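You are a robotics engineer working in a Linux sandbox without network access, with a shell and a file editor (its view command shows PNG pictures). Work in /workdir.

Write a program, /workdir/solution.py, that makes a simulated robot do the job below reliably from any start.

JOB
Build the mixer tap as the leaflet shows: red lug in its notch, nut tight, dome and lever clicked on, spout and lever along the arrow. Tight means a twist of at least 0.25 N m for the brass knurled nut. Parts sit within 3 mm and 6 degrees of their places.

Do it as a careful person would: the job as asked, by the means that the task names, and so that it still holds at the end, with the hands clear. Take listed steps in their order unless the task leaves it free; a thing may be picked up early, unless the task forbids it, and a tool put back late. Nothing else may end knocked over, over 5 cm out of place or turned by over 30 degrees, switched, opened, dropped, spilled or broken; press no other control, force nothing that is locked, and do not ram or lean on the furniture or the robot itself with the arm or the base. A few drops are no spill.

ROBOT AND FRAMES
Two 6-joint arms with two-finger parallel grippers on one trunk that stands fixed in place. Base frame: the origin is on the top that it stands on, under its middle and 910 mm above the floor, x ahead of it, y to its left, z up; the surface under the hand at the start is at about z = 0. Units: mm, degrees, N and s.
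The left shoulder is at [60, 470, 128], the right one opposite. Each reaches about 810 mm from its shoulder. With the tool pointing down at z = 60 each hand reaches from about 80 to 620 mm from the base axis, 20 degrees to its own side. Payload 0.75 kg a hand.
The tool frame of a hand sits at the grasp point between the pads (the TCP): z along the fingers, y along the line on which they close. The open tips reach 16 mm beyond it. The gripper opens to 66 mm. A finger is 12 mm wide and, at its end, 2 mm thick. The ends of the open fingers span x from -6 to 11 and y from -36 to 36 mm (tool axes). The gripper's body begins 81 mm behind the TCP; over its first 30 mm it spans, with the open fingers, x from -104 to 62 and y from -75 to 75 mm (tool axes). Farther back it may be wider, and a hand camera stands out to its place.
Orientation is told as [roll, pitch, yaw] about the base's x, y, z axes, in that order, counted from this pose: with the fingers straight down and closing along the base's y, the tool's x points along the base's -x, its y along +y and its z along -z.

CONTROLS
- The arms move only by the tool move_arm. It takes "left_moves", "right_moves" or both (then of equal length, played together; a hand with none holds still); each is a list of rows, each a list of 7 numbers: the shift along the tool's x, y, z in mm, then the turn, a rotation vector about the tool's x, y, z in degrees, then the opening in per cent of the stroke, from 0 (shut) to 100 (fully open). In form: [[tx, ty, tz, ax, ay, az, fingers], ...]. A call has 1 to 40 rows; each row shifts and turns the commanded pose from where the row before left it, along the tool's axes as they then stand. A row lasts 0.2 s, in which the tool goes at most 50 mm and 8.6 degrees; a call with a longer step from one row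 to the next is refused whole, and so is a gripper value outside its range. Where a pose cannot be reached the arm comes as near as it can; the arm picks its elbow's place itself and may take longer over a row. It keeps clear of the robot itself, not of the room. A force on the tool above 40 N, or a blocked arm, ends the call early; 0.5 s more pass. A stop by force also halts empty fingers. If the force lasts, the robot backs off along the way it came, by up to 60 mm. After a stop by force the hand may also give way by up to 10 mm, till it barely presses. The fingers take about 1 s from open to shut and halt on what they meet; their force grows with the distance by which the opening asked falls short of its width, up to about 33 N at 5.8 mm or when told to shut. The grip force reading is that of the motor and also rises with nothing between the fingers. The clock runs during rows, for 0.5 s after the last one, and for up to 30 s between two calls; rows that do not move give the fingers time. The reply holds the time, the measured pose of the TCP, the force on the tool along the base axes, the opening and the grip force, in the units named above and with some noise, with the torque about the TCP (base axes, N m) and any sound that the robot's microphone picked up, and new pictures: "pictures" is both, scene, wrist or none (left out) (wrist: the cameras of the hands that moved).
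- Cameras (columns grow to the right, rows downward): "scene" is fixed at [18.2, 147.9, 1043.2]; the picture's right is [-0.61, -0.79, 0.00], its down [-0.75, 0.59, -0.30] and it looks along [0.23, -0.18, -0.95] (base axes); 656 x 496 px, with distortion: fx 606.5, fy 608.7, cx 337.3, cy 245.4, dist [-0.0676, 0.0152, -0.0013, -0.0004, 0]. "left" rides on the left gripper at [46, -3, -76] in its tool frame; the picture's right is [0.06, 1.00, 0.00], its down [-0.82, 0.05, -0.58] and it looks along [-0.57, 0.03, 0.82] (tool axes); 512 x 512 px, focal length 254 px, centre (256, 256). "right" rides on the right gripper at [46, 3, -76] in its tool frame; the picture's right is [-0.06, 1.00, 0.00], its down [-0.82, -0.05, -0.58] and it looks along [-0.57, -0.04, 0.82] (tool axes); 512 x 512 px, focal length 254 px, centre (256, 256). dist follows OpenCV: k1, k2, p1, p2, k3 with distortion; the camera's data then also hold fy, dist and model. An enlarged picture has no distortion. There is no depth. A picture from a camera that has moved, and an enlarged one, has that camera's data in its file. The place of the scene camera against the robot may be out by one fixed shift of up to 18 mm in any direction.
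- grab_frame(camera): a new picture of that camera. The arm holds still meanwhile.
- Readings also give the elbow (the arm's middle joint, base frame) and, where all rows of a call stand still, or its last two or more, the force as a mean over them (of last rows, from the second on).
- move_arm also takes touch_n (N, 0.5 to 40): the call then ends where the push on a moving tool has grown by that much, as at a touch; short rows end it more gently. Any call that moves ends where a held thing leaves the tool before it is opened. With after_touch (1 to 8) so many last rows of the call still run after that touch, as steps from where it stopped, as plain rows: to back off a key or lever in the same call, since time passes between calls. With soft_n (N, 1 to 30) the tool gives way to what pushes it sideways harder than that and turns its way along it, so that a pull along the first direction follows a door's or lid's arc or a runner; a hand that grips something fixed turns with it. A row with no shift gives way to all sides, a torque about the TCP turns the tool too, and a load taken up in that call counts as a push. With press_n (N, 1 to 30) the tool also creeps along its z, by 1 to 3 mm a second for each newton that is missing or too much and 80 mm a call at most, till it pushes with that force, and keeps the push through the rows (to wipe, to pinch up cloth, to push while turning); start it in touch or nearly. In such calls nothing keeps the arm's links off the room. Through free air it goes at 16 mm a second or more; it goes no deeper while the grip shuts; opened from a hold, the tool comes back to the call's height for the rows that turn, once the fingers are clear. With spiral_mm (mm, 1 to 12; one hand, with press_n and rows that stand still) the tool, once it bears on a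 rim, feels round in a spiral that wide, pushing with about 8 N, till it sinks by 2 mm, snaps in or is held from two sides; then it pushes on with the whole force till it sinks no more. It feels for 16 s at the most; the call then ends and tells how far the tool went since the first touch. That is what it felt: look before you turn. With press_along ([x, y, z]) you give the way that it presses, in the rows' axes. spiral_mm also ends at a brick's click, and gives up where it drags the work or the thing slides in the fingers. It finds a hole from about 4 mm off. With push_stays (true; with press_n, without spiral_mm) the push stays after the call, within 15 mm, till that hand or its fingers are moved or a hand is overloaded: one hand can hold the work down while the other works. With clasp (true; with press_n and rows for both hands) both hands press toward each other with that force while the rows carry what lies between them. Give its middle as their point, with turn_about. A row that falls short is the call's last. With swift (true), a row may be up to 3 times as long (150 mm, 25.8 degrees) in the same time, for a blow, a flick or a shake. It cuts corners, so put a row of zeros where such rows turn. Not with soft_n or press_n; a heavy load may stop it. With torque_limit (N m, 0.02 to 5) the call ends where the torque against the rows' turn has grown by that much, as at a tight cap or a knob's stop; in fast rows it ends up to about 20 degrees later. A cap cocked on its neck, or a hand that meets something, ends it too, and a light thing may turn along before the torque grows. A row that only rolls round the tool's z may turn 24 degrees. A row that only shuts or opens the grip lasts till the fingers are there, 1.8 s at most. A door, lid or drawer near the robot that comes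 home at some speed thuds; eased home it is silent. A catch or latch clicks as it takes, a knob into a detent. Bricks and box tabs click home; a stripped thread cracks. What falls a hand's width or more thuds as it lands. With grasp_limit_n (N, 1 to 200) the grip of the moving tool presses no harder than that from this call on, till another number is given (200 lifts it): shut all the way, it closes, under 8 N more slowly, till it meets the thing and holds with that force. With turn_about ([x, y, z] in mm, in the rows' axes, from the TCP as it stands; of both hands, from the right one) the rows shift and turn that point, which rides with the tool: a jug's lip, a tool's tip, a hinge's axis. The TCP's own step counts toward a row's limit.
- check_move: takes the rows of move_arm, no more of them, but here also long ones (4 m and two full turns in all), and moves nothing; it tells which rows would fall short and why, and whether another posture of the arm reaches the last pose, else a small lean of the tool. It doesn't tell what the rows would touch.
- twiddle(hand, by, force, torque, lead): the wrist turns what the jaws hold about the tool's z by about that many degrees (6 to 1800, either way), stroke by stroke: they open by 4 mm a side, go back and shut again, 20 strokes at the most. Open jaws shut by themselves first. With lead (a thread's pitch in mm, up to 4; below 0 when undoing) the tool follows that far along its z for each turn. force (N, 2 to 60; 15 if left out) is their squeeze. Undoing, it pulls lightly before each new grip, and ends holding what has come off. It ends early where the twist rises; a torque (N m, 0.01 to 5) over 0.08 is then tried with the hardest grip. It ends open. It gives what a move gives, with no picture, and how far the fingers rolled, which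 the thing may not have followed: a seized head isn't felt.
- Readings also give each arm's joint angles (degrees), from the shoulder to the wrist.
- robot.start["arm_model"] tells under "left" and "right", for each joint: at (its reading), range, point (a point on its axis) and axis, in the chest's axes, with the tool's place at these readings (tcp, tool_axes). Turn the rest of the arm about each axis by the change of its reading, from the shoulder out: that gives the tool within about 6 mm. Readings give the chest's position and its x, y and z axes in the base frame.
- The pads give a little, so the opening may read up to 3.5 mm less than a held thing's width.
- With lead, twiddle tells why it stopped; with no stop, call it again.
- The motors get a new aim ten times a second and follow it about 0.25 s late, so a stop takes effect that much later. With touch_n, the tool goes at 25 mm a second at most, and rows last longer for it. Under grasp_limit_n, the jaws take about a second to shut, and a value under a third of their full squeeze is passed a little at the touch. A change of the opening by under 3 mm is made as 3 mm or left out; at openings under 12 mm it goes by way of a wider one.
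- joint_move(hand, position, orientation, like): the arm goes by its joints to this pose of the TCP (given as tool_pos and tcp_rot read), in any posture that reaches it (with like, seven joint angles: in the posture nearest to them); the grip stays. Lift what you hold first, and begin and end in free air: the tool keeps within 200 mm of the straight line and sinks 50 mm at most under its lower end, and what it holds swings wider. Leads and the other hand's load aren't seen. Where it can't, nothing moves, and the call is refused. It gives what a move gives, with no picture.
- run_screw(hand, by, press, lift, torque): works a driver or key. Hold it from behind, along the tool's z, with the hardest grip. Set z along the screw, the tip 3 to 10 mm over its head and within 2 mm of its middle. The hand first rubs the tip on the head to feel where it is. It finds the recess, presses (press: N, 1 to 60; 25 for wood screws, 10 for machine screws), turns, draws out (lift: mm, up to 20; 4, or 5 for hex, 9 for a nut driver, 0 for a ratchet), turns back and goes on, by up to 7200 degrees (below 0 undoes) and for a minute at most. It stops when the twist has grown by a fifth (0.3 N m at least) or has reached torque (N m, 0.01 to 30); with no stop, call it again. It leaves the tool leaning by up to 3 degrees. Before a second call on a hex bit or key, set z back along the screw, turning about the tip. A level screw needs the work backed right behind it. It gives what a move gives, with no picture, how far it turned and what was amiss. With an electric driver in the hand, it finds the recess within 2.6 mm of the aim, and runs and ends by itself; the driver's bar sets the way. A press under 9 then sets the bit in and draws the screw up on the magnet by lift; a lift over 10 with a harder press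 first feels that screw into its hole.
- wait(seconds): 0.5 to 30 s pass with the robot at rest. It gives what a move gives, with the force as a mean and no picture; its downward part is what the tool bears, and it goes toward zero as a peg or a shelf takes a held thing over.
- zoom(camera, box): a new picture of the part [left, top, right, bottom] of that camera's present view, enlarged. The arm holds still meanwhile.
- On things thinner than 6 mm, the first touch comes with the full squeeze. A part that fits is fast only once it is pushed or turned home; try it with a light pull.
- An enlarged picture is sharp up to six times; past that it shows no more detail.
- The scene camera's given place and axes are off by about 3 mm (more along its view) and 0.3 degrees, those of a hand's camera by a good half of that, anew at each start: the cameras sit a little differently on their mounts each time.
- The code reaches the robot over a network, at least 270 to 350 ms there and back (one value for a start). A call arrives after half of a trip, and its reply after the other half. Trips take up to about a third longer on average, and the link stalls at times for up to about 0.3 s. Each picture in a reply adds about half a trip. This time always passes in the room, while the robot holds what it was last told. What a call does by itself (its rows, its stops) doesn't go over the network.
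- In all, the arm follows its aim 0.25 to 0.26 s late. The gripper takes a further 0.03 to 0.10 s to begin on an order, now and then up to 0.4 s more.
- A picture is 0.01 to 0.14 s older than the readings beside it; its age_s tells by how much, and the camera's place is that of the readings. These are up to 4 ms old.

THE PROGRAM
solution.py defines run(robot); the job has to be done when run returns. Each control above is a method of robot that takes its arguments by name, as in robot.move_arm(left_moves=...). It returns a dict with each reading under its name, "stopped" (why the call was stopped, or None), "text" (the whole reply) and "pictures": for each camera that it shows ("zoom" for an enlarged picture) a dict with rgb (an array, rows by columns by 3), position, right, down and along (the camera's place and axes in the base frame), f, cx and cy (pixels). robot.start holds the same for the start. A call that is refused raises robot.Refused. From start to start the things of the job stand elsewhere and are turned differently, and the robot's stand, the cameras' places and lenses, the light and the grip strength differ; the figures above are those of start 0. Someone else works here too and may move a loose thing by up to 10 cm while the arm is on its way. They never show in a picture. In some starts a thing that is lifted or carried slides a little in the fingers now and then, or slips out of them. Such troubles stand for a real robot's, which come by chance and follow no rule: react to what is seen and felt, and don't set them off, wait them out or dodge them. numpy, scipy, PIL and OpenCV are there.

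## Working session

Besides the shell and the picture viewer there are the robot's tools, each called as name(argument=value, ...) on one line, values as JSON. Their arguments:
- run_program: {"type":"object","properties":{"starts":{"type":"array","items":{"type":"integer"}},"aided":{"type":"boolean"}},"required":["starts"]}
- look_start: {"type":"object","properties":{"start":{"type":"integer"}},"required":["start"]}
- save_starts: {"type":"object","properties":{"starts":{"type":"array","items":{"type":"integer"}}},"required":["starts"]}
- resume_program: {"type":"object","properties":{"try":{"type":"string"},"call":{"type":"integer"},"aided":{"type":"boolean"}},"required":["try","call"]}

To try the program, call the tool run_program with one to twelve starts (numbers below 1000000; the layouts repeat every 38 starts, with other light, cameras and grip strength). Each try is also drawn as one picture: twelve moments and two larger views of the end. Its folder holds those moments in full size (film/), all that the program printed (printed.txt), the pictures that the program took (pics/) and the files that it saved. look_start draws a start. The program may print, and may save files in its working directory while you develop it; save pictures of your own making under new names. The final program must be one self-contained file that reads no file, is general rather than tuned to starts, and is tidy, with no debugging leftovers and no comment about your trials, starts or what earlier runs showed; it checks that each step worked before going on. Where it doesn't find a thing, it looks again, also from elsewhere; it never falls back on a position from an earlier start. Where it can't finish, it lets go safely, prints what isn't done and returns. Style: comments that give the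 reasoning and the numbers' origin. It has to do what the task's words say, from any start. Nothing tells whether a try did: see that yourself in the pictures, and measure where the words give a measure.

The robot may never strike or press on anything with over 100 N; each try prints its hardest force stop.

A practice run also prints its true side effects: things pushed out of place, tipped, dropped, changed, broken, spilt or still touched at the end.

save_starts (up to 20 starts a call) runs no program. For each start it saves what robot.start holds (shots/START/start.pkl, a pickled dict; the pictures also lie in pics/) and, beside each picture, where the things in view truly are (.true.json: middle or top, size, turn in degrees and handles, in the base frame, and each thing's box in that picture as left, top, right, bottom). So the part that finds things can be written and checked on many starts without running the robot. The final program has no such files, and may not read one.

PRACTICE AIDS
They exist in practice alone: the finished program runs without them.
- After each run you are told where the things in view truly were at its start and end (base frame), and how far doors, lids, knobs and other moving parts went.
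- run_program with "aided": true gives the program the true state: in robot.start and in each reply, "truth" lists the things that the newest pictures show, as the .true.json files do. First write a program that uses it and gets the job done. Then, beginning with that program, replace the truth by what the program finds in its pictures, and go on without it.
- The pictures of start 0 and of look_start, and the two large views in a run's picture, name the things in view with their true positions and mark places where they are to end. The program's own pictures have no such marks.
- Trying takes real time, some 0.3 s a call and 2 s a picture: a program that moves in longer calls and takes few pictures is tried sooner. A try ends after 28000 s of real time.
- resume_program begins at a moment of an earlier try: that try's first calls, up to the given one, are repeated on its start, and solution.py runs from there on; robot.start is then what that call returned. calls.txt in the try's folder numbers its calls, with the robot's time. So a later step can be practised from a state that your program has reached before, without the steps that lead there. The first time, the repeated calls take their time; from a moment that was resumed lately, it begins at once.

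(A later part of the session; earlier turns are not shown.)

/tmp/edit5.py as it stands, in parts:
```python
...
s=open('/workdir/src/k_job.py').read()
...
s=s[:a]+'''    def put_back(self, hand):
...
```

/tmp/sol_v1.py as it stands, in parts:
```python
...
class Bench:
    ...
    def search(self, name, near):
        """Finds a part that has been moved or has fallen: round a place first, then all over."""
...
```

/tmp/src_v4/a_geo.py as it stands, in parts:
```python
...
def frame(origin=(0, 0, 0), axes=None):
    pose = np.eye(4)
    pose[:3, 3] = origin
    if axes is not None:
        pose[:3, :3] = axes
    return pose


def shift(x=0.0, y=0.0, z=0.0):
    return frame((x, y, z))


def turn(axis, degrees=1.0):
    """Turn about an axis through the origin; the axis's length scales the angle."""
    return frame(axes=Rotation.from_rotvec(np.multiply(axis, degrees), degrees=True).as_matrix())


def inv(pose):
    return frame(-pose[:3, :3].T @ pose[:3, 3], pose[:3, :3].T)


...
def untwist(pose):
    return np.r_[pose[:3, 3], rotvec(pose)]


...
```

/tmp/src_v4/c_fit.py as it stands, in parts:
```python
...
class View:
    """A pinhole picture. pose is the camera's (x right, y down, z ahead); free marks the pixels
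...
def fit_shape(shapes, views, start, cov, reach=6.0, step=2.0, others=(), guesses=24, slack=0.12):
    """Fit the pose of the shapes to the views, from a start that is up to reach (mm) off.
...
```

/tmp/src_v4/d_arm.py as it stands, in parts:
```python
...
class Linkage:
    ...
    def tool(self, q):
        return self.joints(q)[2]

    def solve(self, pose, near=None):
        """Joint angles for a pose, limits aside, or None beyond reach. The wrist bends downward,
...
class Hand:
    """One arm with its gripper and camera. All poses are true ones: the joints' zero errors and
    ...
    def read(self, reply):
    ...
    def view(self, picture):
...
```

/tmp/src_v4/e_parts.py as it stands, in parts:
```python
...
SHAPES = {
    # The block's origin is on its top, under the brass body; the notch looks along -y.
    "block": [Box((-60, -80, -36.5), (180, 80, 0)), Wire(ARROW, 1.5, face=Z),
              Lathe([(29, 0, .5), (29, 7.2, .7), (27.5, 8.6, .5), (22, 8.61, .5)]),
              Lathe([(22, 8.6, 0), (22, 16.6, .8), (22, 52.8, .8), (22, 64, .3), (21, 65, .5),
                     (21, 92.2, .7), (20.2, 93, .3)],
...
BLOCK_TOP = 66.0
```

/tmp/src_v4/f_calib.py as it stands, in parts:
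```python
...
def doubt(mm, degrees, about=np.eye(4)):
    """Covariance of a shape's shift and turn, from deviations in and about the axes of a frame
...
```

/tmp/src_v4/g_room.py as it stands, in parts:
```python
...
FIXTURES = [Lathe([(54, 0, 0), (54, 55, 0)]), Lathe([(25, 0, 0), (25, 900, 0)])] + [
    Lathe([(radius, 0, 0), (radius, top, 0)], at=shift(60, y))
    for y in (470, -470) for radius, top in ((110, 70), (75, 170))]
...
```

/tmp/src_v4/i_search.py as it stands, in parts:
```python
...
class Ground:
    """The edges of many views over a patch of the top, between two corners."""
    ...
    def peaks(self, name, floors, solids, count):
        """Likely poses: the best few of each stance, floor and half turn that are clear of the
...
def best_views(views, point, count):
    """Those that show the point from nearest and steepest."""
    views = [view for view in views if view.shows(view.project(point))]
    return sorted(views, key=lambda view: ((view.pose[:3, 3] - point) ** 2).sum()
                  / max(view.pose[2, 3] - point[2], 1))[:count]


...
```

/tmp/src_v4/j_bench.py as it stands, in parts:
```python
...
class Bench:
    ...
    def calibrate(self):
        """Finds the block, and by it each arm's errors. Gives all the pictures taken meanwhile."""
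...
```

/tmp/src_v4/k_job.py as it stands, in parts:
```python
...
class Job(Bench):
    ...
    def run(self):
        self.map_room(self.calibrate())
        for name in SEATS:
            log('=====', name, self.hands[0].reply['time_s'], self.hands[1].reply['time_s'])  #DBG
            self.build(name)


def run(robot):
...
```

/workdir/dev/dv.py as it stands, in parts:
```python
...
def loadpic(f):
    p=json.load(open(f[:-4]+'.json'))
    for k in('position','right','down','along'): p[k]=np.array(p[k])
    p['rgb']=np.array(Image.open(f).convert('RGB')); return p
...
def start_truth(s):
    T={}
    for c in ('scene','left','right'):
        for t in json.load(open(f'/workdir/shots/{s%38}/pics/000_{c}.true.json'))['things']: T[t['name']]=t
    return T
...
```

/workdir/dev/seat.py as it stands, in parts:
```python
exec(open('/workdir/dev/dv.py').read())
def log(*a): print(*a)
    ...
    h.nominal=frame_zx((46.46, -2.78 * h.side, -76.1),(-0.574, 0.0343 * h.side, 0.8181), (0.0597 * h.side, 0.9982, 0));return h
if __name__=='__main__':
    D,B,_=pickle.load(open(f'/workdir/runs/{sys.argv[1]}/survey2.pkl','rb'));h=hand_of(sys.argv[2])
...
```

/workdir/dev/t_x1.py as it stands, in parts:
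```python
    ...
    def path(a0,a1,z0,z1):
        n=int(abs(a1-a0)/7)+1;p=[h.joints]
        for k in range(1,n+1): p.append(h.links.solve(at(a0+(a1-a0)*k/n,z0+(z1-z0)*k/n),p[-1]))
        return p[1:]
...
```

View /workdir/v/f1096.png

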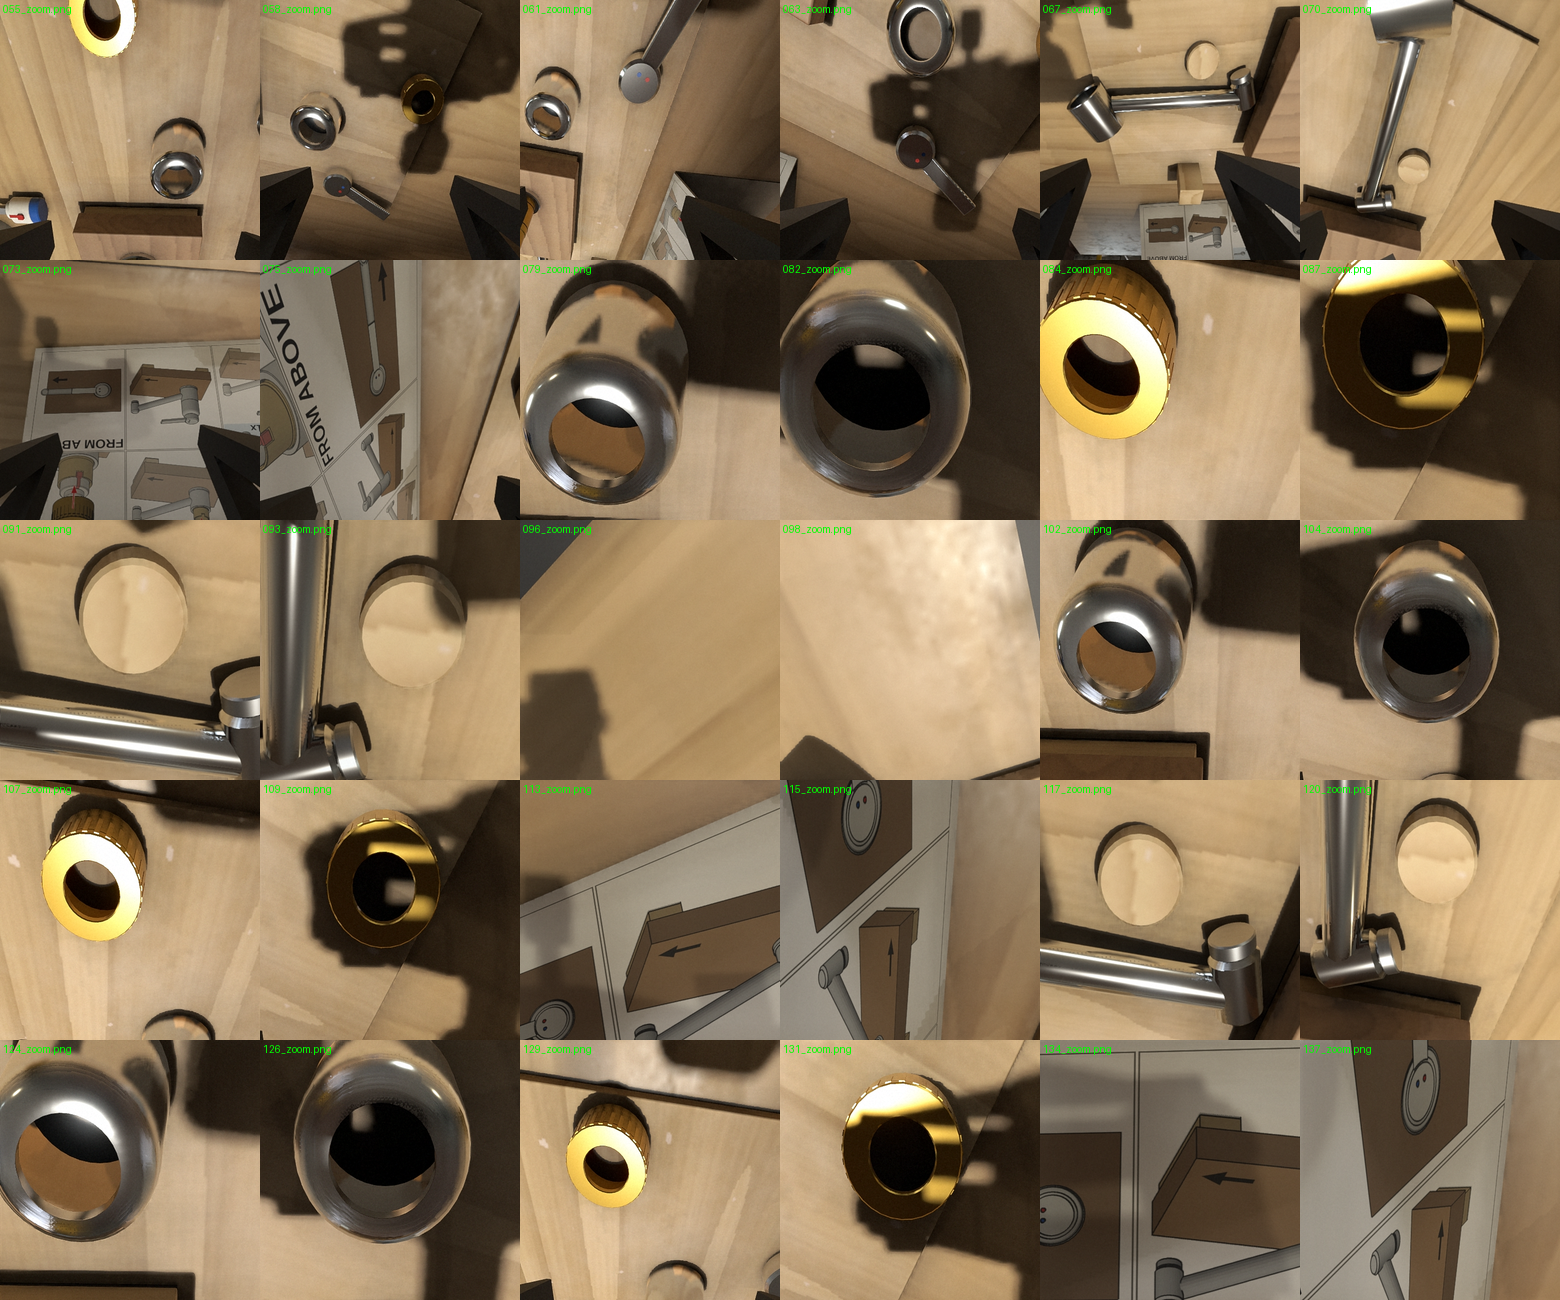

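```bash
cd /workdir; cat src/d_arm.py; cat runs/061_start1096/pics/006_left.json; P=runs/061_start1096/pics; python3 dev/mont.py v/f1096b.png 6 260 $(ls $P/*_left.png $P/*_right.png | sort | head -20)
```

```text
# ---------------------------------------------------------------------------------------------
# The arms
# ---------------------------------------------------------------------------------------------
DOWN = frame(axes=np.diag([-1.0, 1.0, -1.0]))  # the tool's axes at roll = pitch = yaw = 0
STROKE = 66.0
WRIST_TO_TOOL = np.array([[0.0, 0, 1], [0, 1, 0], [-1, 0, 0]])


def _about(k, degrees):
    c, s = np.cos(np.radians(degrees)), np.sin(np.radians(degrees))
    i, j = (k + 1) % 3, (k + 2) % 3
    axes = np.eye(3)
    axes[i, i], axes[i, j], axes[j, i], axes[j, j] = c, -s, s, c
    return axes


class Linkage:
    """Kinematics of one arm, from the robot's arm model: waist, shoulder, elbow and a wrist
    whose three axes meet. The left arm's waist and rolls count the other way round."""

    MOVING = [0, 1, 3, 4, 5, 6]  # the model's third joint is fixed

    def __init__(self, model, chest):
        points = np.array(model["point"], float) + chest
        self.shoulder, elbow, wrist = points[1], points[3], points[5]
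        self.upper = np.linalg.norm(elbow - self.shoulder)
        self.fore = np.linalg.norm(wrist - elbow)
        self.hand = np.linalg.norm(np.add(model["tcp"], chest) - wrist)
        self.crank = angle_between(elbow - self.shoulder, Z) * np.sign(
            np.cross(Z, elbow - self.shoulder) @ model["axis"][1]) - model["at"][1]
        self.sense = np.sign(model["axis"][0][2])
        self.limits = np.array(model["range"], float)[self.MOVING].T
        # 6 mm short of full stretch. An elbow that passes through straight cannot bend on that side.
        self.limits[0, 2] = self.crank + 16

    def joints(self, q):
        """Elbow, wrist and the tool's pose."""
        plane = _about(2, self.sense * q[0])
        elbow = self.shoulder + self.upper * (plane @ _about(1, q[1] + self.crank))[:, 2]
        fore = plane @ _about(1, q[1] + q[2] - 90)
        wrist = elbow + self.fore * fore[:, 0]
        axes = fore @ _about(0, self.sense * q[3]) @ _about(1, q[4]) @ _about(0, self.sense * q[5])
        return elbow, wrist, frame(wrist + self.hand * axes[:, 0], axes @ WRIST_TO_TOOL)

    def tool(self, q):
        return self.joints(q)[2]

    def solve(self, pose, near=None):
        """Joint angles for a pose, limits aside, or None beyond reach. The wrist bends downward,
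        unless angles are given to stay near to."""
        out = pose[:3, 3] - self.hand * pose[:3, 2] - self.shoulder
        span = np.linalg.norm(out)
        if not abs(self.upper - self.fore) + 1 < span < self.upper + self.fore - 1:
            return None
        lift = np.arccos((span ** 2 + self.upper ** 2 - self.fore ** 2) / (2 * span * self.upper))
        bend = np.arccos((span ** 2 - self.upper ** 2 - self.fore ** 2) / (2 * self.fore * self.upper))
        lean = angle_between(out, Z) - np.degrees(lift)
        q = np.array([self.sense * bearing(out), lean - self.crank, np.degrees(bend) + self.crank])
        rest = (_about(2, bearing(out)) @ _about(1, q[1] + q[2] - 90)).T @ pose[:3, :3] @ WRIST_TO_TOOL.T
        ways = [np.r_[q, self.sense * bearing((-s * rest[2, 0], s * rest[1, 0])),
                      s * angle_between(rest[:, 0], X),
                      self.sense * bearing((s * rest[0, 2], s * rest[0, 1]))] for s in (1, -1)]
        if near is None:
            return ways[0]
        return min((near + wrap(way - near) for way in ways), key=lambda way: np.abs(way - near).sum())

    def margin(self, q):
        """Degrees to the nearest joint limit."""
        return -1.0 if q is None else min((q - self.limits[0]).min(), (self.limits[1] - q).min())


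def steps_along(poses, speed, spin):
    """Shifts and turns, as move_arm takes them, that lead through the poses in straight lines."""
    steps = []
    for a, b in zip(poses, poses[1:]):
        way = untwist(inv(a) @ b)
        n = int(max(np.linalg.norm(way[:3]) / speed, np.linalg.norm(way[3:]) / spin)) + 1
        steps += [np.r_[carry(turn(way[3:], -k / n), way[:3]), way[3:]] / n for k in range(n)]
    return steps


def finger_edges(gap):
    """Outline of the fingers as the hand's camera sees it, in the tool's axes. The corners were
    triangulated from pictures at several openings."""
    wires = []
    for side in (1, -1):
        back, nose, tip, heel, root = [(x, side * (gap / 2 + y), z) for x, y, z in (
            (19.5, 25.9, -39), (8.25, 1.9, 16), (8.25, 0, 15.9), (-1.5, 0, 15.8), (-27.5, 7.9, -55))]
        wires += [Wire([back, nose]), Wire([tip, heel], 2.0), Wire([heel, root])]
    return wires


class Trouble(Exception):
    """A step has gone wrong; it may be tried again."""


class Missing(Trouble):
    """The thing of this name is not where it should be."""

    def __str__(self):
        return f"the {self.args[0]} is not where it should be"


class Lost(Exception):
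    """The job cannot go on."""


class Hand:
    """One arm with its gripper and camera. All poses are true ones: the joints' zero errors and
    the camera's seat, once measured, are applied to the readings and taken off the commands."""

    # A joint stays behind its command, by friction. These degrees are a good half of what small
    # moves show: the rest creeps away, and too much would make the corrections overshoot.
    DRAG = np.array([0.08, 0.38, 0.22, 0.05, 0.08, 0.05])

    def __init__(self, robot, name):
        self.robot, self.name = robot, name
        self.side = 1 if name == "left" else -1
        self.links = Linkage(robot.start["arm_model"][name], robot.start["chest position"][2] * Z)
        self.park = self.links.solve(shift(300, 470 * self.side, 300) @ DOWN)
        self.zero = np.zeros(6)
        self.lag = np.zeros(6)
        self.opening = STROKE
        self.load = None  # name of the part in the fingers
        self.hold = None  # its pose in the tool's axes
        self.grasp = None  # how it was taken
        self.snaps = 0  # how many were heard so far
        self.barred = []  # poses that this arm has failed to get to
        self.read(robot.start)
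        # The camera's place as the task gives it. A picture's stated pose is this one, carried by
        # the readings, plus a fixed error; so a picture also tells the readings of its moment.
        self.nominal = frame_zx((46.46, -2.78 * self.side, -76.1),
                                (-0.574, 0.0343 * self.side, 0.8181), (0.0597 * self.side, 0.9982, 0))
        self.mount = self.nominal
        stated = View(robot.start["pictures"][name]).pose
        carried = self.links.tool(self.q) @ self.nominal
        self.stated_error = carried[:3, 3] - stated[:3, 3], carried[:3, :3] @ stated[:3, :3].T

    def read(self, reply):
        self.reply = reply
        self.gap = reply[self.name + "_finger_gap"]
        self.force = np.array(reply.get(self.name + "_mean force", reply[self.name + "_force"]))
        self.torque = np.array(reply[self.name + "_wrist_torque"])
        self.snaps += bool(re.search("heard:.*(snap|click)", reply["text"]))
        axes = Rotation.from_euler("xyz", reply[self.name + "_tcp_rot"], degrees=True).as_matrix()
        self.q = np.array(reply[self.name + "_joint angles"])[Linkage.MOVING]
        self._refine(frame(reply[self.name + "_tool_pos"], axes) @ DOWN)

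    def _refine(self, pose):
        """The pose is read more finely than the joints (0.1 degree is 0.7 mm at arm's length)."""
        q = self.links.solve(pose, self.q)
        if q is not None and np.abs(q - self.q).max() < 2:
            self.q = q

    @property
    def joints(self):
        return self.q + self.zero

    @property
    def pose(self):
        return self.links.tool(self.joints)

    @property
    def swung(self):
        """Whether the held part leans so differently from the grasp that the planned room is no guide."""
        return angle_between(self.hold[:3, 2], self.grasp.tool[2, :3]) > 15

    def shuns(self, pose):
        """Whether this pose is close to one that has failed."""
        return any(np.linalg.norm(untwist(inv(barred) @ pose) * [1, 1, 1, 2, 2, 1]) < 30 for barred in self.barred)

    def move(self, steps, **options):
        """Rows of shifts and turns, at the present opening. Gives the reason of a stop, or None."""
        rows = np.column_stack([steps, np.full(len(steps), 100 * self.opening / STROKE)])
        for part in np.array_split(rows, (len(rows) + 39) // 40):
            self.read(self.robot.move_arm(**{self.name + "_moves": part.tolist()}, **options))
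            heard(self)  #DBG
            if self.reply["stopped"]:
                self.lag = np.zeros(6)
                return self.reply["stopped"]
            if "out of reach" in self.reply["text"]:  # the call has ended there; further rows would go astray
                break
        return None

    def follow(self, path, speed=35.0, spin=8.0, drag=DRAG, **options):
        """Go through these joint angles, speed mm and spin degrees a row at most. Each joint is
        told to go on by its drag. Gives True where a limit among the options ended the move."""
        here, lag, aims = self.q, self.lag, [self.q + self.lag]
        for q in path:
            way = q - self.zero - here
            lag = np.where(np.abs(way) > 0.07, np.sign(way) * drag, lag)
            here = q - self.zero
            aims.append(here + lag)
        steps = steps_along([self.links.tool(q) for q in aims], speed, spin)
        stopped = self.move(steps + [np.zeros(6)], **options)
        if stopped and not (options and "asked" in stopped):
            raise Trouble(stopped)
        if not stopped:
            self.lag = np.clip(aims[-1] - self.q, -self.DRAG, self.DRAG)
        goal = self.links.tool(path[-1])
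        if "out of reach" in self.reply["text"] and np.linalg.norm(untwist(inv(goal) @ self.pose)) > 6:
            self.barred.append(goal)
            raise Trouble("the robot keeps its arm from going there")
        return bool(stopped)

    def line(self, goal, speed=10.0, **options):
        """Go to a pose in a straight line."""
        path = straight(self.links, self.joints, goal, speed, speed / 3)
        if path is None:
            raise Trouble("a pose is out of reach")
        return self.follow(path, speed * 1.6, min(speed / 2, 8), **options)

    def settle(self, goal, within=1.0, point=(0, 0, 0)):
        """Correct by the readings until a point that rides with the tool is where the goal has
        it. Height counts a third. The joints move in steps of up to 1 mm, so it may take tries.
        A force beyond the joints' friction means that something is in the way."""
        for _ in range(8):
            miss = np.r_[(carry(self.pose, point) - carry(goal, point)) * [1, 1, 0.33],
                         0.7 * rotvec(inv(goal) @ self.pose)]
            if np.linalg.norm(miss) < within or np.linalg.norm(self.force) > 20:
                break
            self.line(goal, 6.0)

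    def rise(self, mm):
        """Straight up. A hand that has been pressing starts late, so the readings are checked.
        At the end of the arm's reach the shoulder makes a short rise, and the elbow bends a little."""
        goal = shift(z=mm) @ self.pose
        if mm <= 40 and straight(self.links, self.joints, goal, 8, 3) is None:
            lift = np.degrees(mm / max(np.hypot(*(goal[:3, 3] - self.links.shoulder)[:2]), 300))
            bend = max(self.links.crank + 22 - self.joints[2], 0)
            self.follow(swing(self.links, self.joints, self.joints + [0, -lift - bend / 2, bend, 0, 0, 0], 8))
        else:
            self.line(goal, 8)
            self.settle(goal, 2.5)

    def press(self, way, newtons, rows, turned=0.0, **options):
        """Push along a direction of the base frame, turning by so many degrees about it."""
        along = self.links.tool(self.q)[:3, :3].T @ way
        self.move([np.r_[0, 0, 0, along * turned / rows]] * rows, press_n=float(newtons),
                  press_along=along.tolist(), **options)
        self.lag = np.zeros(6)

    def grip(self, opening):
        self.opening = opening
        if self.move(np.zeros((3, 6))):
            self.move(np.zeros((3, 6)))  # a stop by force halts the fingers, and takes the load off

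    def look(self, points=None, border=6.0):
        """A picture; with points, an enlarged one that holds them and a border (mm) round them."""
        if points is None:
            return self.view(self.robot.grab_frame(camera=self.name)["pictures"][self.name])
        local = carry(inv(self.pose @ self.mount), points)
        local = np.vstack([local + border * way for way in (X, -X, Y, -Y, Z, -Z)])
        pixels = np.clip(256 + 254 * local[:, :2] / np.maximum(local[:, 2:], 20), 0, 512)
        half = int(np.clip(np.ptp(pixels, axis=0).max() / 2, 48, 256))
        u, v = np.clip((pixels.min(0) + pixels.max(0)) / 2, half, 512 - half).astype(int).tolist()
        box = [u - half, v - half, u + half, v + half]
        return self.view(self.robot.zoom(camera=self.name, box=box)["pictures"]["zoom"])

    def view(self, picture):
        stated = View(picture).pose
        offset, axes = self.stated_error
        self._refine(frame(stated[:3, 3] + offset, axes @ stated[:3, :3]) @ inv(self.nominal))
        view = View(picture, self.pose @ self.mount)
        view.hand, view.q = self, self.q
        for side in (1, -1):
            # Each finger's outline, 2 mm generous, continued out of the picture.
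            outline = [(x, side * (self.gap / 2 + y), z) for x, y, z in (
                (10, -2, 18), (21, 26, -37), (31, 26, -45), (31, 150, -45), (-60, 150, -70),
                (-60, 8, -70), (-28, 6, -55), (-3, -2, 17))]
            cv2.fillPoly(view.free, [view.project(carry(self.pose, outline)).astype(np.int32)], 0)
        return view


def straight(links, q, goal, speed, spin):
    """Joint angles along the straight line from the posture q to a pose, or None."""
    start = links.tool(q)
    way = untwist(inv(start) @ goal)
    n = int(max(np.linalg.norm(way[:3]) / speed, np.linalg.norm(way[3:]) / spin)) + 1
    path = [q]
    for k in range(1, n + 1):
        path.append(links.solve(start @ twist(way * k / n), path[-1]))
        if links.margin(path[-1]) < 0:
            return None
    return path[1:]


def swing(links, q, goal, speed=28.0, spin=7.0):
    """Joint angles of an even move of all joints, in steps that fit into one row each."""
    poses = [links.tool(q + (goal - q) * k / 8) for k in range(9)]
    steps = np.array([untwist(inv(a) @ b) for a, b in zip(poses, poses[1:])])
    n = int(8.5 * max(np.linalg.norm(steps[:, :3], axis=1).max() / speed,
                      np.linalg.norm(steps[:, 3:], axis=1).max() / spin)) + 1
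    return [q + (goal - q) * k / n for k in range(1, n + 1)]


{"position": [198.4, 390.8, 391.7], "right": [1.0, 0.0006, 0.0082], "down": [-0.0033, -0.8823, 0.4706], "along": [0.0076, -0.4707, -0.8823], "f": 253.9, "cx": 256.0, "cy": 256.0, "age_s": 0.068}
```

View /workdir/v/f1096b.png

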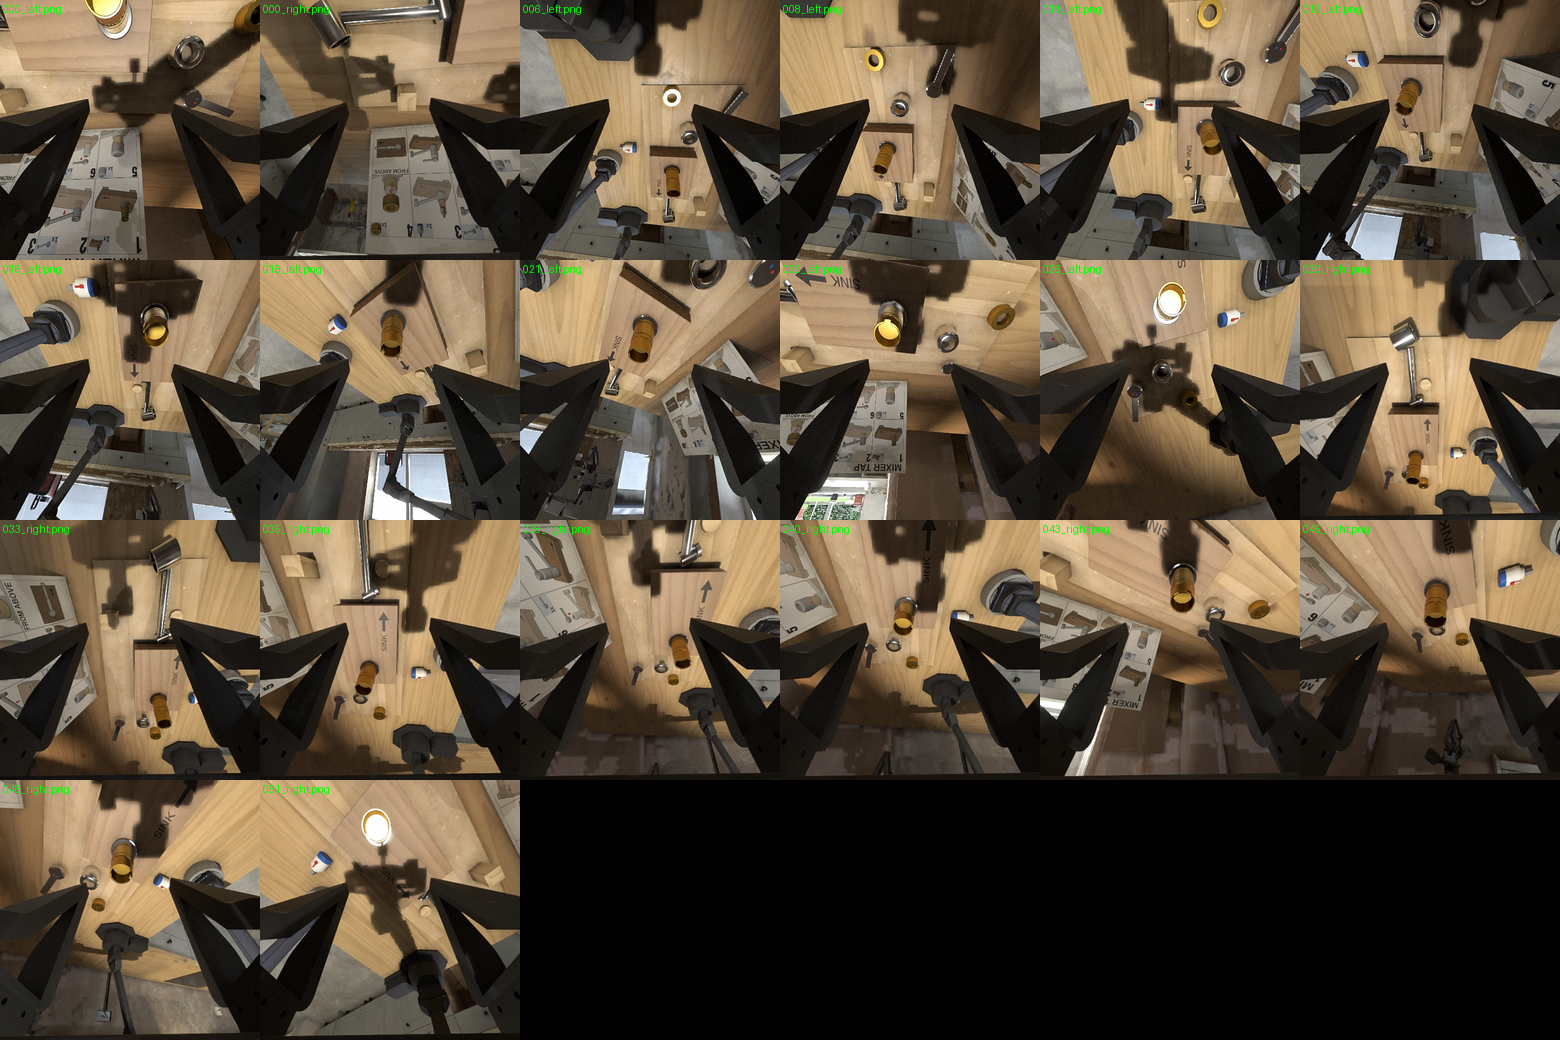

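save_starts(starts=[1096])

```text
shots/1096: start.pkl, pics/000_scene.true.json, pics/000_right.true.json, pics/000_left.true.json
```

```bash
cd /workdir; cat src/c_fit.py src/e_parts.py
```

```text
# ---------------------------------------------------------------------------------------------
# Pictures, and fitting a shape's edges to them
# ---------------------------------------------------------------------------------------------
def sample(image, pixels):
    """Image values at pixel coordinates; a pixel's middle is half a unit from its corner."""
    at = (pixels - 0.5).astype(np.float32)
    return cv2.remap(image, at[..., 0], at[..., 1], cv2.INTER_LINEAR,
                     borderMode=cv2.BORDER_REPLICATE)


class View:
    """A pinhole picture. pose is the camera's (x right, y down, z ahead); free marks the pixels
    that the fingers do not cover."""

    def __init__(self, picture, pose=None):
        self.rgb, self.f = picture["rgb"], float(picture["f"])
        self.centre = np.array([picture["cx"], picture["cy"]], float)
        self.size = np.array(self.rgb.shape[1::-1])
        self.pose = pose if pose is not None else frame_zx(
            picture["position"], picture["along"], picture["right"])
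        self.free = np.ones(self.rgb.shape[:2], np.uint8)
        self.slopes = {}

    def project(self, points):
        local = carry(inv(self.pose), points)
        return self.centre + self.f * local[..., :2] / np.maximum(local[..., 2:], 1.0)

    def shows(self, pixels):
        at = np.clip(pixels, 0, self.size - 1).astype(int)
        inside = ((pixels > 2) & (pixels < self.size - 2)).all(-1)
        return inside & (self.free[at[..., 1], at[..., 0]] > 0)

    def without(self, shapes):
        """The same picture with these placed shapes masked, 4 mm generous."""
        view = copy.copy(self)
        view.free = self.free.copy()
        for shape in shapes:
            points = (skin_of([shape])[:, None] + 4 * np.vstack([np.eye(3), -np.eye(3)])).reshape(-1, 3)
            if carry(inv(self.pose), points)[:, 2].min() > 20:
                cv2.fillConvexPoly(view.free, cv2.convexHull(self.project(points).astype(np.int32)), 0)
        return view

    def slope(self, blur):
        """Gradients of the logarithm of each colour: alike in light and in shadow. The 25 grey
        levels added keep the grain of dark places small. They are kept in thousandths."""
        if blur not in self.slopes:
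            smooth = cv2.GaussianBlur(np.log(self.rgb.astype(np.float32) + 25), (0, 0), blur)
            self.slopes[blur] = [np.round(cv2.Sobel(smooth, -1, k, 1 - k, scale=2500 * blur / 8)).astype(np.int16)
                                 for k in (1, 0)]
        return self.slopes[blur]

    def edge_evidence(self, pixels, normals, blur):
        """0 to 1: how clearly an edge runs across these normals. The steps in the wood's grain
        are about 0.02 to 0.05 in the logarithm, those at a part's rim mostly over 0.15."""
        gx, gy = (sample(g, pixels) / np.float32(1000) for g in self.slope(blur))
        nx, ny = normals[..., :1], normals[..., 1:]
        across, along = (np.sqrt((g ** 2).mean(-1)) for g in (gx * nx + gy * ny, gx * ny - gy * nx))
        step = np.maximum(across - 1.5 * along, 0)
        return step, step ** 2 / (step ** 2 + 0.09 ** 2)


class Fit:
    """A fitted pose; the share of the edges in view that was found (score; weakest is that of the
    shape that fits worst); their length (seen, mm) and their share of all edges that face the
    cameras (shown); and the covariance of a shift and turn in the shapes' own axes."""

    def __init__(self, pose, score=0.0, weakest=0.0, seen=0.0, shown=0.0, cov=None):
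        self.pose, self.score, self.weakest, self.seen = pose, score, weakest, seen
        self.cov = np.eye(6) * 1e4 if cov is None else cov
        # For ranking: a blade laid along some straight edge lacks its hub, a scrap in view says little.
        self.merit = np.sqrt(score * weakest * shown)


def _search_lines(shapes, pose, view, reach, step, others):
    """Edges that lie within reach (mm) to either side of the shape's edges. Gives their offsets
    (mm) and strengths, each line's weight, how a twist of the pose moves it, the size of a
    pixel there and the number of its shape; and the weight of all lines, in view or not."""
    camera = inv(pose) @ view.pose
    eye = camera[:3, 3]
    points, tangents, weights, owners = seen_edges(shapes, eye, step)
    there = carry(pose, points)
    pixels = view.project(there)
    keep = view.shows(pixels) & ((points - eye) @ camera[:3, 2] > 20)
    keep &= ~hidden_by(others, there, view.pose[:3, 3])
    if keep.sum() < 4:
        return None
    across = np.cross(unit(points - eye), tangents)
    weights = weights * np.linalg.norm(across, axis=1)
    points, pixels, across = points[keep], pixels[keep], unit(across[keep])
    in_picture = across @ camera[:3, :2]
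    scale = view.f / ((points - eye) @ camera[:3, 2]) / np.linalg.norm(in_picture, axis=1)
    normals = unit(in_picture)
    wide = max(reach * np.median(scale), 2.5)
    blur = 0.9 if wide < 14 else 1.6 if wide < 40 else 2.8
    gap = blur * 0.7
    offsets = np.arange(-np.ceil(wide / gap) - 1, np.ceil(wide / gap) + 2) * gap
    spots = pixels[:, None] + offsets[:, None] * normals[:, None]
    size, evidence = view.edge_evidence(spots, normals[:, None], blur)
    left, mid, right = size[:, :-2], size[:, 1:-1], size[:, 2:]
    strength = evidence[:, 1:-1] * ((mid > left) & (mid >= right) & view.shows(spots[:, 1:-1]))
    peak = offsets[1:-1] + gap * np.clip(
        (right - left) / np.maximum(2 * (2 * mid - left - right), 1e-6), -0.5, 0.5)
    best = np.argsort(-strength, 1)[:, :5]
    moves = np.hstack([across, np.radians(np.cross(points, across))])
    return (np.take_along_axis(peak, best, 1) / scale[:, None],
            np.take_along_axis(strength, best, 1), weights[keep], moves, 1 / scale, owners[keep], weights)


def fit_shape(shapes, views, start, cov, reach=6.0, step=2.0, others=(), guesses=24, slack=0.12):
    """Fit the pose of the shapes to the views, from a start that is up to reach (mm) off.

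    cov is the doubt in the start, as a covariance of a shift and turn in the shapes' axes.
    others are placed shapes that may stand in the way; slack (mm) is how far views may disagree.
    Each search line keeps several edges; many guesses settle among them, the best one goes on."""
    firm = np.linalg.inv(cov)
    random = np.random.default_rng(0)
    pose, result = start, Fit(start)
    reaches = [reach]
    while reaches[-1] > max(1.0, 4 * slack):
        reaches.append(reaches[-1] / 2.2)
    for reach in reaches + reaches[-1:]:
        lines = [_search_lines(shapes, pose, view, reach, step, others) for view in views]
        lines = [found for found in lines if found is not None]
        if not lines:
            return Fit(pose)
        offset, strength, weight, moves, pixel, owner, whole = (np.concatenate(part) for part in zip(*lines))
        shown = weight.sum() / whole.sum() * len(lines) / len(views)
        # Errors are shared along an edge, so about 12 mm of it count as one measurement.
        weight = weight * step / 12.0
        pull = untwist(inv(pose) @ start)
        loose = firm + (moves.T * weight) @ moves / weight.sum() * 6 / (reach * 0.6) ** 2
        trials = random.multivariate_normal(np.zeros(6), np.linalg.inv(loose),
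                                            guesses if reach > 1.0 else 1)
        trials[0] = 0
        for blur in np.geomspace(reach / 3, reach / 8, 6):
            sigma = np.hypot(np.hypot(blur, slack), 0.45 * pixel)
            miss = offset - (trials @ moves.T)[..., None]
            like = strength * np.exp(-0.5 * (miss / sigma[:, None]) ** 2)
            total = like.sum(-1)
            trust = weight / sigma ** 2 / (total + 0.3)
            normal = (moves.T * (trust * total)[:, None]) @ moves + firm
            push = (trust * (like * miss).sum(-1)) @ moves + (pull - trials) @ firm
            merit = (np.log(np.minimum(total, 1) + 0.3) @ weight
                     - 0.5 * (((trials - pull) @ firm) * (trials - pull)).sum(1))
            trials = trials + np.linalg.solve(normal, push[..., None])[..., 0]
        best = np.argmax(merit)
        pose = pose @ twist(trials[best])
        found, lengths = (12.0 * np.bincount(owner, w) for w in (like[best].max(-1) * weight, weight))
        score = found.sum() / lengths.sum()
        weakest = np.min(found / np.maximum(lengths, 1), where=lengths > 80, initial=score)
        result = Fit(pose, score, weakest, lengths.sum(), shown, np.linalg.inv(normal[best]))
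        result.parts=[(round(float(a/max(b,1)),2),int(b)) for a,b in zip(found,lengths)]  #DBG
    return result


# ---------------------------------------------------------------------------------------------
# The parts, as measured in enlarged pictures from several sides. Each has its origin in the
# middle of its underside and its z along the tap's axis; arrow, spout and blade point along x.
# ---------------------------------------------------------------------------------------------
def dot(x, y, z, radius):
    return Wire([(x, y, z) + radius * heading(a) for a in range(0, 361, 45)], 2.0, face=Z)


ARROW = [(x, y - 45.4, 0) for x, y in ((115.5, -3.8), (145, -3.8), (145, -13.7), (165.5, 0),
                                       (145, 13.7), (145, 3.8), (115.5, 3.8), (115.5, -3.8))]
TUBE = shift(26, 0, 28.3) @ turn(Y, 90 - 24.9)  # the spout's tube runs along this z
BLADE = shift(22, 0, 22.2) @ turn(Y, -12.1) @ shift(z=-2.6)  # the lever's blade runs along this x
NOZZLE = 185.3  # from the ring's axis
SHEET = turn(Y, 28)  # the leaflet leans back
SHAPES = {
    # The block's origin is on its top, under the brass body; the notch looks along -y.
    "block": [Box((-60, -80, -36.5), (180, 80, 0)), Wire(ARROW, 1.5, face=Z),
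              Lathe([(29, 0, .5), (29, 7.2, .7), (27.5, 8.6, .5), (22, 8.61, .5)]),
              Lathe([(22, 8.6, 0), (22, 16.6, .8), (22, 52.8, .8), (22, 64, .3), (21, 65, .5),
                     (21, 92.2, .7), (20.2, 93, .3)],
                    [(0, 8.6, 0), (0, 64.2, 0), (19, 64.21, .5), (19, 93, 1)])],
    "spout": [Lathe([(27.2, 0, 1), (27.2, 54, 1)], [(22.7, 0, 1.2), (22.7, 54, 1.2)], outline=.7),
              Lathe([(9.7, 0, 0), (9.7, 162, 0)], at=TUBE, outline=.7),
              Lathe([(11.4, 69.5, .8), (11.4, 77.2, .4), (12.7, 79.2, .4), (12.7, 112.7, .8),
                     (9.6, 115.7, .8)], at=shift(NOZZLE), outline=.7)],
    # Barrel with its blue foot, collar, square stem, red lug and the red stripe over it.
    "cartridge": [Lathe([(17.6, 0, .7), (17.6, 12, 1.5), (17.6, 39, .3), (16.6, 40, .3)]),
                  Lathe([(12.1, 40, .6), (12.1, 47.2, .3), (11.3, 48, .3)]),
                  Box((-4.5, -4.5, 48), (4.5, 4.5, 65.2), 1.2),
                  Box((-3.5, -21, 21.5), (3.5, -17, 27.8), 1.5),
                  Box((-2, -17.9, 27.8), (2, -12, 40.3), 1.5)],
    "nut": [Lathe([(24.2, 0, 1), (24.35, 27.4, .6), (23.75, 28, 1)],
                  [(21.9, 0, 1), (21.9, 24.5, 0), (13.45, 24.51, .6), (13.45, 27.5, .7),
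                   (13.95, 28, 1)], outline=.7)],
    "dome": [Lathe([(27.6, 0, .7), (27.5, 44, 0), (27.3, 46.2, 0), (23.5, 52.6, 0), (16.01, 54.5, 0)],
                   [(25.3, 0, 1), (25.3, 41.5, 0), (16, 49.5, .6), (16, 54.5, 1.5)], outline=.7)],
    "lever": [Lathe([(22.5, 0, .7), (22.5, 20.9, 1), (19.5, 24, .6)], outline=.4),
              Box((0, -9, -2.6), (76.4, 9, 2.6), at=BLADE),
              dot(8, 5, 24, 2.35), dot(8, -5, 24, 2.35)],
    # The leaflet with its printed grid; and the room that is kept for it, with that under its
    # fold, 25 mm wider on either side.
    "leaflet": [Box((0, -210, 0), (3, 210, 300), at=SHEET)]
    + [Wire(carry(SHEET, [(0, y, 8), (0, y, 272)])) for y in range(-200, 201, 100)]
    + [Wire(carry(SHEET, [(0, -200, z), (0, 200, z)])) for z in (8, 140, 272)],
    "leaflet's room": [Box((-5, -235, 0), (3, 235, 300), at=SHEET), Box((45, -235, 0), (190, 235, 90))],
    "post": [Box((-20, -20, 0), (20, 20, 68))],  # of the spout's rest
}
SKINS = {name: skin_of(shapes) for name, shapes in SHAPES.items()}
BLOCK_TOP = 66.0
```

```bash
cd /workdir; cat > dev/replay.py <<'E'
# replays calibrate() on the pictures of a finished try: replay.py RUNDIR
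exec(open('/workdir/dev/dv.py').read())
import os
def log(*a): print(*[round(float(x),2) if isinstance(x,(float,np.floating)) else x for x in a],flush=True)
def keep(*a): pass
def dump(*a): pass
def heard(*a): pass
class Fake:
    Refused=KeyError
    def __init__(s,run):
        n=int(run.split('start')[-1]); s.start=pickle.load(open(f'/workdir/shots/{n}/start.pkl','rb'))
        s.files={h:sorted(glob.glob(f'{run}/pics/*_{h}.png'))[1:] for h in('left','right')}
    def grab_frame(s,camera): return {'pictures':{camera:loadpic(s.files[camera].pop(0))}}
def replay(run,cls=None):
    robot=Fake(run); job=(cls or Job)(robot)
    def go(hand,pose):
        p=loadpic(robot.files[hand.name][0]); st=View(p).pose; off,ax=hand.stated_error
        hand.q=hand.links.solve(frame(st[:3,3]+off,ax@st[:3,:3])@inv(hand.nominal))
    job.go=go; job.park=lambda hand:None
    return job
if __name__=='__main__':
    job=replay(sys.argv[1]); job.calibrate(); print(untwist(job.poses['block']))
E
python3 dev/replay.py runs/061_start1096; head -13 runs/062_start1096/log.txt
```

```text
spot block 0.31 [281.27  30.33  66.     0.     0.    96.  ]
left seat [-1.19  1.04  2.43  0.18  0.26  0.06] 0.74
 block 0.31 [  7.06   3.95 -20.03  -5.65  -2.22  -5.81]
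 block 0.28 [ 2.79  1.14  0.59 -7.13 -0.2  -5.63]
 block 0.24 [-6.6  -0.35  6.98 -8.07  0.32 -4.94]
 block 0.25 [  7.     2.01 -11.49  -6.    -2.55  -3.25]
spot block 0.46 [242.5  40.   66.    0.    0.  -90. ]
right seat [-0.85 -1.25  3.94 -0.16  0.31  0.03] 0.74
 block 0.39 [ 1.45 -6.48 -2.25 -2.9   1.66  0.9 ]
 block 0.36 [-1.7  -4.32  2.52 -2.62  3.34  0.57]
 block 0.33 [-2.97 -3.9   8.37 -2.89  3.23  0.29]
 block 0.32 [ 0.86 -6.62  2.75 -2.51  2.29  1.24]
calibrated [259.02  30.43  57.79   0.08   0.57 -90.69] [0.7  1.43 2.05 1.39] [-0.  0.  0. -0.  0.  0.] [-0.05  0.96  0.35 -3.21 -0.15  0.59]
[259.02  30.43  57.79   0.08   0.57 -90.69]
spot block 0.41 [271.23  29.67  66.     0.     0.   -84.  ]
left seat [-1.18  1.03  2.37  0.18  0.26  0.05] 0.75
 block 0.41 [-3.03  8.22 -9.62  6.3   1.38 -3.76]
 block 0.44 [ 0.65  8.61  1.78  7.31  0.67 -5.67]
 block 0.42 [ 7.93  7.61 10.79  7.1  -0.09 -4.47]
 block 0.38 [-0.34  7.32 -3.6   6.03  1.2  -3.75]
spot block 0.46 [248.14  37.42  66.    -0.    -0.   -93.  ]
right seat [-0.85 -1.25  3.95 -0.15  0.32  0.03] 0.74
 block 0.37 [ -0.81 -12.34  -2.09  -2.79   1.57   3.94]
 block 0.36 [ -4.2  -10.2    2.57  -2.68   3.41   3.73]
 block 0.33 [-5.37 -9.77  8.92 -2.96  3.36  3.25]
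 block 0.32 [ -0.98 -12.1    3.45  -2.59   2.27   4.17]
calibrated [251.38  29.59  64.45   0.43  -0.06 -88.36] [1.32 0.78 1.44 1.89 1.04 2.15 1.82 1.7 ] [-2.56  0.19 -0.2   6.65  1.93 -0.47] [ 0.87  0.36 -0.01 -3.51  0.62 -1.07]
```

```bash
cd /workdir; df -h . | tail -1; ls runs | wc -l; for d in runs/*; do [ -f $d/pics/006_left.png -o -f $d/pics/005_left.png -o -f $d/pics/007_left.png ] && echo $d; done | wc -l; ls shots | tr '\n' ' '; python3 - <<'E'
import glob,re
import numpy as np
S=[];N=[]
for f in sorted(glob.glob('/workdir/runs/*/log.txt')):
    t=open(f).read()
    s=[float(x) for x in re.findall(r'^spot block ([\d.]+)',t,re.M)][:2]
    m=re.search(r'^calibrated \[.*?\] \[(.*?)\] \[(.*?)\] \[(.*?)\]',t,re.M|re.S)
    if m and s:
        n=len(m.group(1).split()); z=np.abs(np.array((m.group(2)+' '+m.group(3)).split(),float)).max()
        S+=s;N.append(n)
        if n!=8 or min(s)<0.34: print(f.split('/')[-2],s,n,z)
print(len(N),np.percentile(S,[0,2,10,50,90]))
E
```

```text
/dev/vda        252G   20G   62G  25% /
259
196
0 1 10 1096 11 12 13 14 15 16 17 18 19 2 20 21 22 23 24 25 26 27 28 29 3 30 31 32 33 34 35 36 37 38 39 4 5 6 7 8 9 019_start25 [0.52, 0.28] 8 4.58
022_start25 [0.51, 0.28] 8 4.69
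023_start25 [0.51, 0.28] 8 4.85
024_start3 [0.28, 0.37] 8 3.1
031_start74 [0.31, 0.43] 8 3.82
032_start78 [0.28, 0.43] 8 3.13
032_start79 [0.28, 0.39] 8 2.9
047_start108 [0.28, 0.28] 8 6.69
057_start230 [0.31, 0.58] 8 2.79
122 [0.28 0.28 0.39 0.46 0.53]
```

```bash
cd /workdir; cat > dev/spot1.py <<'E'
import sys; A=sys.argv[1:]
exec(open('/workdir/dev/replay.py').read().split("if __name__")[0])
def pre(run):
    n=int(run.split('start')[-1])
    return n if os.path.exists(f'/workdir/shots/{n}') else n%38
def load(run,hand,k0,k1,err=np.zeros(6)):
    st=pickle.load(open(f'/workdir/shots/{pre(run)}/start.pkl','rb'))
    class R: start=st
    h=Hand(R,hand); h.stated_error=(np.zeros(3),np.eye(3)); V=[]
    for f in sorted(glob.glob(f'{run}/pics/*_{hand}.png'))[k0:k1]:
        p=loadpic(f); h.q=h.links.solve(View(p).pose@inv(h.nominal)); h.zero=np.zeros(6); v=h.view(p)
        v.q=v.q+err; v.pose=h.links.tool(v.q)@h.mount; V.append(v)
    return h,V
def true_block(run):
    t=start_truth(int(run.split('start')[-1]))['tap body block']; c=t['centre']
    return frame((*c[:2],BLOCK_TOP))@turn(Z,t['yaw'])@shift(-60)
if __name__=='__main__':
  for a in A:
    run,hand=a.split(':'); run=glob.glob(f'/workdir/runs/{run}')[0]
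    h,V=load(run,hand,1,6); T=true_block(run); print(run,hand,untwist(T))
    for pose in Ground(V,(-20,-420),(560,420)).peaks('block',[BLOCK_TOP-36.5],FIXTURES,3):
        fits=[fit_shape(SHAPES['block'],[v],pose,doubt(8,4,inv(pose)@v.pose),reach=16,step=4,guesses=60,slack=.6) for v in best_views(V,pose[:3,3],3)]
        print('  ',untwist(inv(T)@pose)[[0,1,5]],round(sum(f.score*f.seen for f in fits)/(sum(f.seen for f in fits)+300),2),[(round(float(f.score),2),int(f.seen)) for f in fits])
E
python3 dev/spot1.py 061_start1096:left 062_start1096:left 023_start25:right 024_start3:left 032_start78:left 047_start108:left 047_start108:right 057_start230:left
```

```text
/workdir/runs/061_start1096 left [250.91  31.96  66.     0.     0.   -88.  ]
   [  4.58  24.56 169.  ] 0.24 [(0.47, 1094), (0.16, 1511), (0.21, 1419)]
   [-356.61  -37.02   16.  ] 0.06 [(0.09, 1334), (0.05, 1177)]
   [ 3.   20.23  4.  ] 0.49 [(0.58, 1655), (0.51, 1824), (0.49, 1190)]
   [   2.69   30.29 -176.  ] 0.31 [(0.49, 1096), (0.32, 1558), (0.21, 1243)]
   [ 11.56  23.38 -98.  ] 0.19 [(0.27, 1572), (0.14, 1600), (0.2, 1433)]
   [-220.2   156.87  -92.  ] 0.15 [(0.2, 1530), (0.12, 772)]
/workdir/runs/062_start1096 left [250.91  31.96  66.     0.     0.   -88.  ]
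   [  4.58  24.56 169.  ] 0.21 [(0.38, 1111), (0.14, 1616), (0.21, 1406)]
   [ 3.   20.23  4.  ] 0.41 [(0.57, 1660), (0.28, 1824), (0.51, 1186)]
   [-355.64  -40.76   25.  ] 0.06 [(0.09, 1296), (0.05, 1149)]
   [   2.52   25.29 -176.  ] 0.31 [(0.48, 1096), (0.31, 1565), (0.23, 1242)]
   [ 11.56  23.38 -98.  ] 0.16 [(0.21, 1718), (0.13, 1611), (0.19, 1443)]
   [-220.2   156.87  -92.  ] 0.15 [(0.19, 1542), (0.12, 774)]
/workdir/runs/023_start25 right [ 247.67   20.27   66.     -0.     -0.   -174.  ]Traceback (most recent call last):
  File "/workdir/dev/spot1.py", line 21, in <module>
    for pose in Ground(V,(-20,-420),(560,420)).peaks('block',[BLOCK_TOP-36.5],FIXTURES,3):
                ~~~~~~~~~~~~~~~~~~~~~~~~~~~~~~~~~~~~^^^^^^^^^^^^^^^^^^^^^^^^^^^^^^^^^^^^^
  File "/workdir/src/i_search.py", line 89, in peaks
    score, angles = self.match(name, pose, range(first, first + 180, step))
                    ~~~~~~~~~~^^^^^^^^^^^^^^^^^^^^^^^^^^^^^^^^^^^^^^^^^^^^^
  File "/workdir/src/i_search.py", line 76, in match
    part += self.level(k)[d][i:i + rows, j:j + columns]
            ~~~~~~~~~~~~~~~~^^^^^^^^^^^^^^^^^^^^^^^^^^^
IndexError: too many indices for array: array is 0-dimensional, but 2 were indexed
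```

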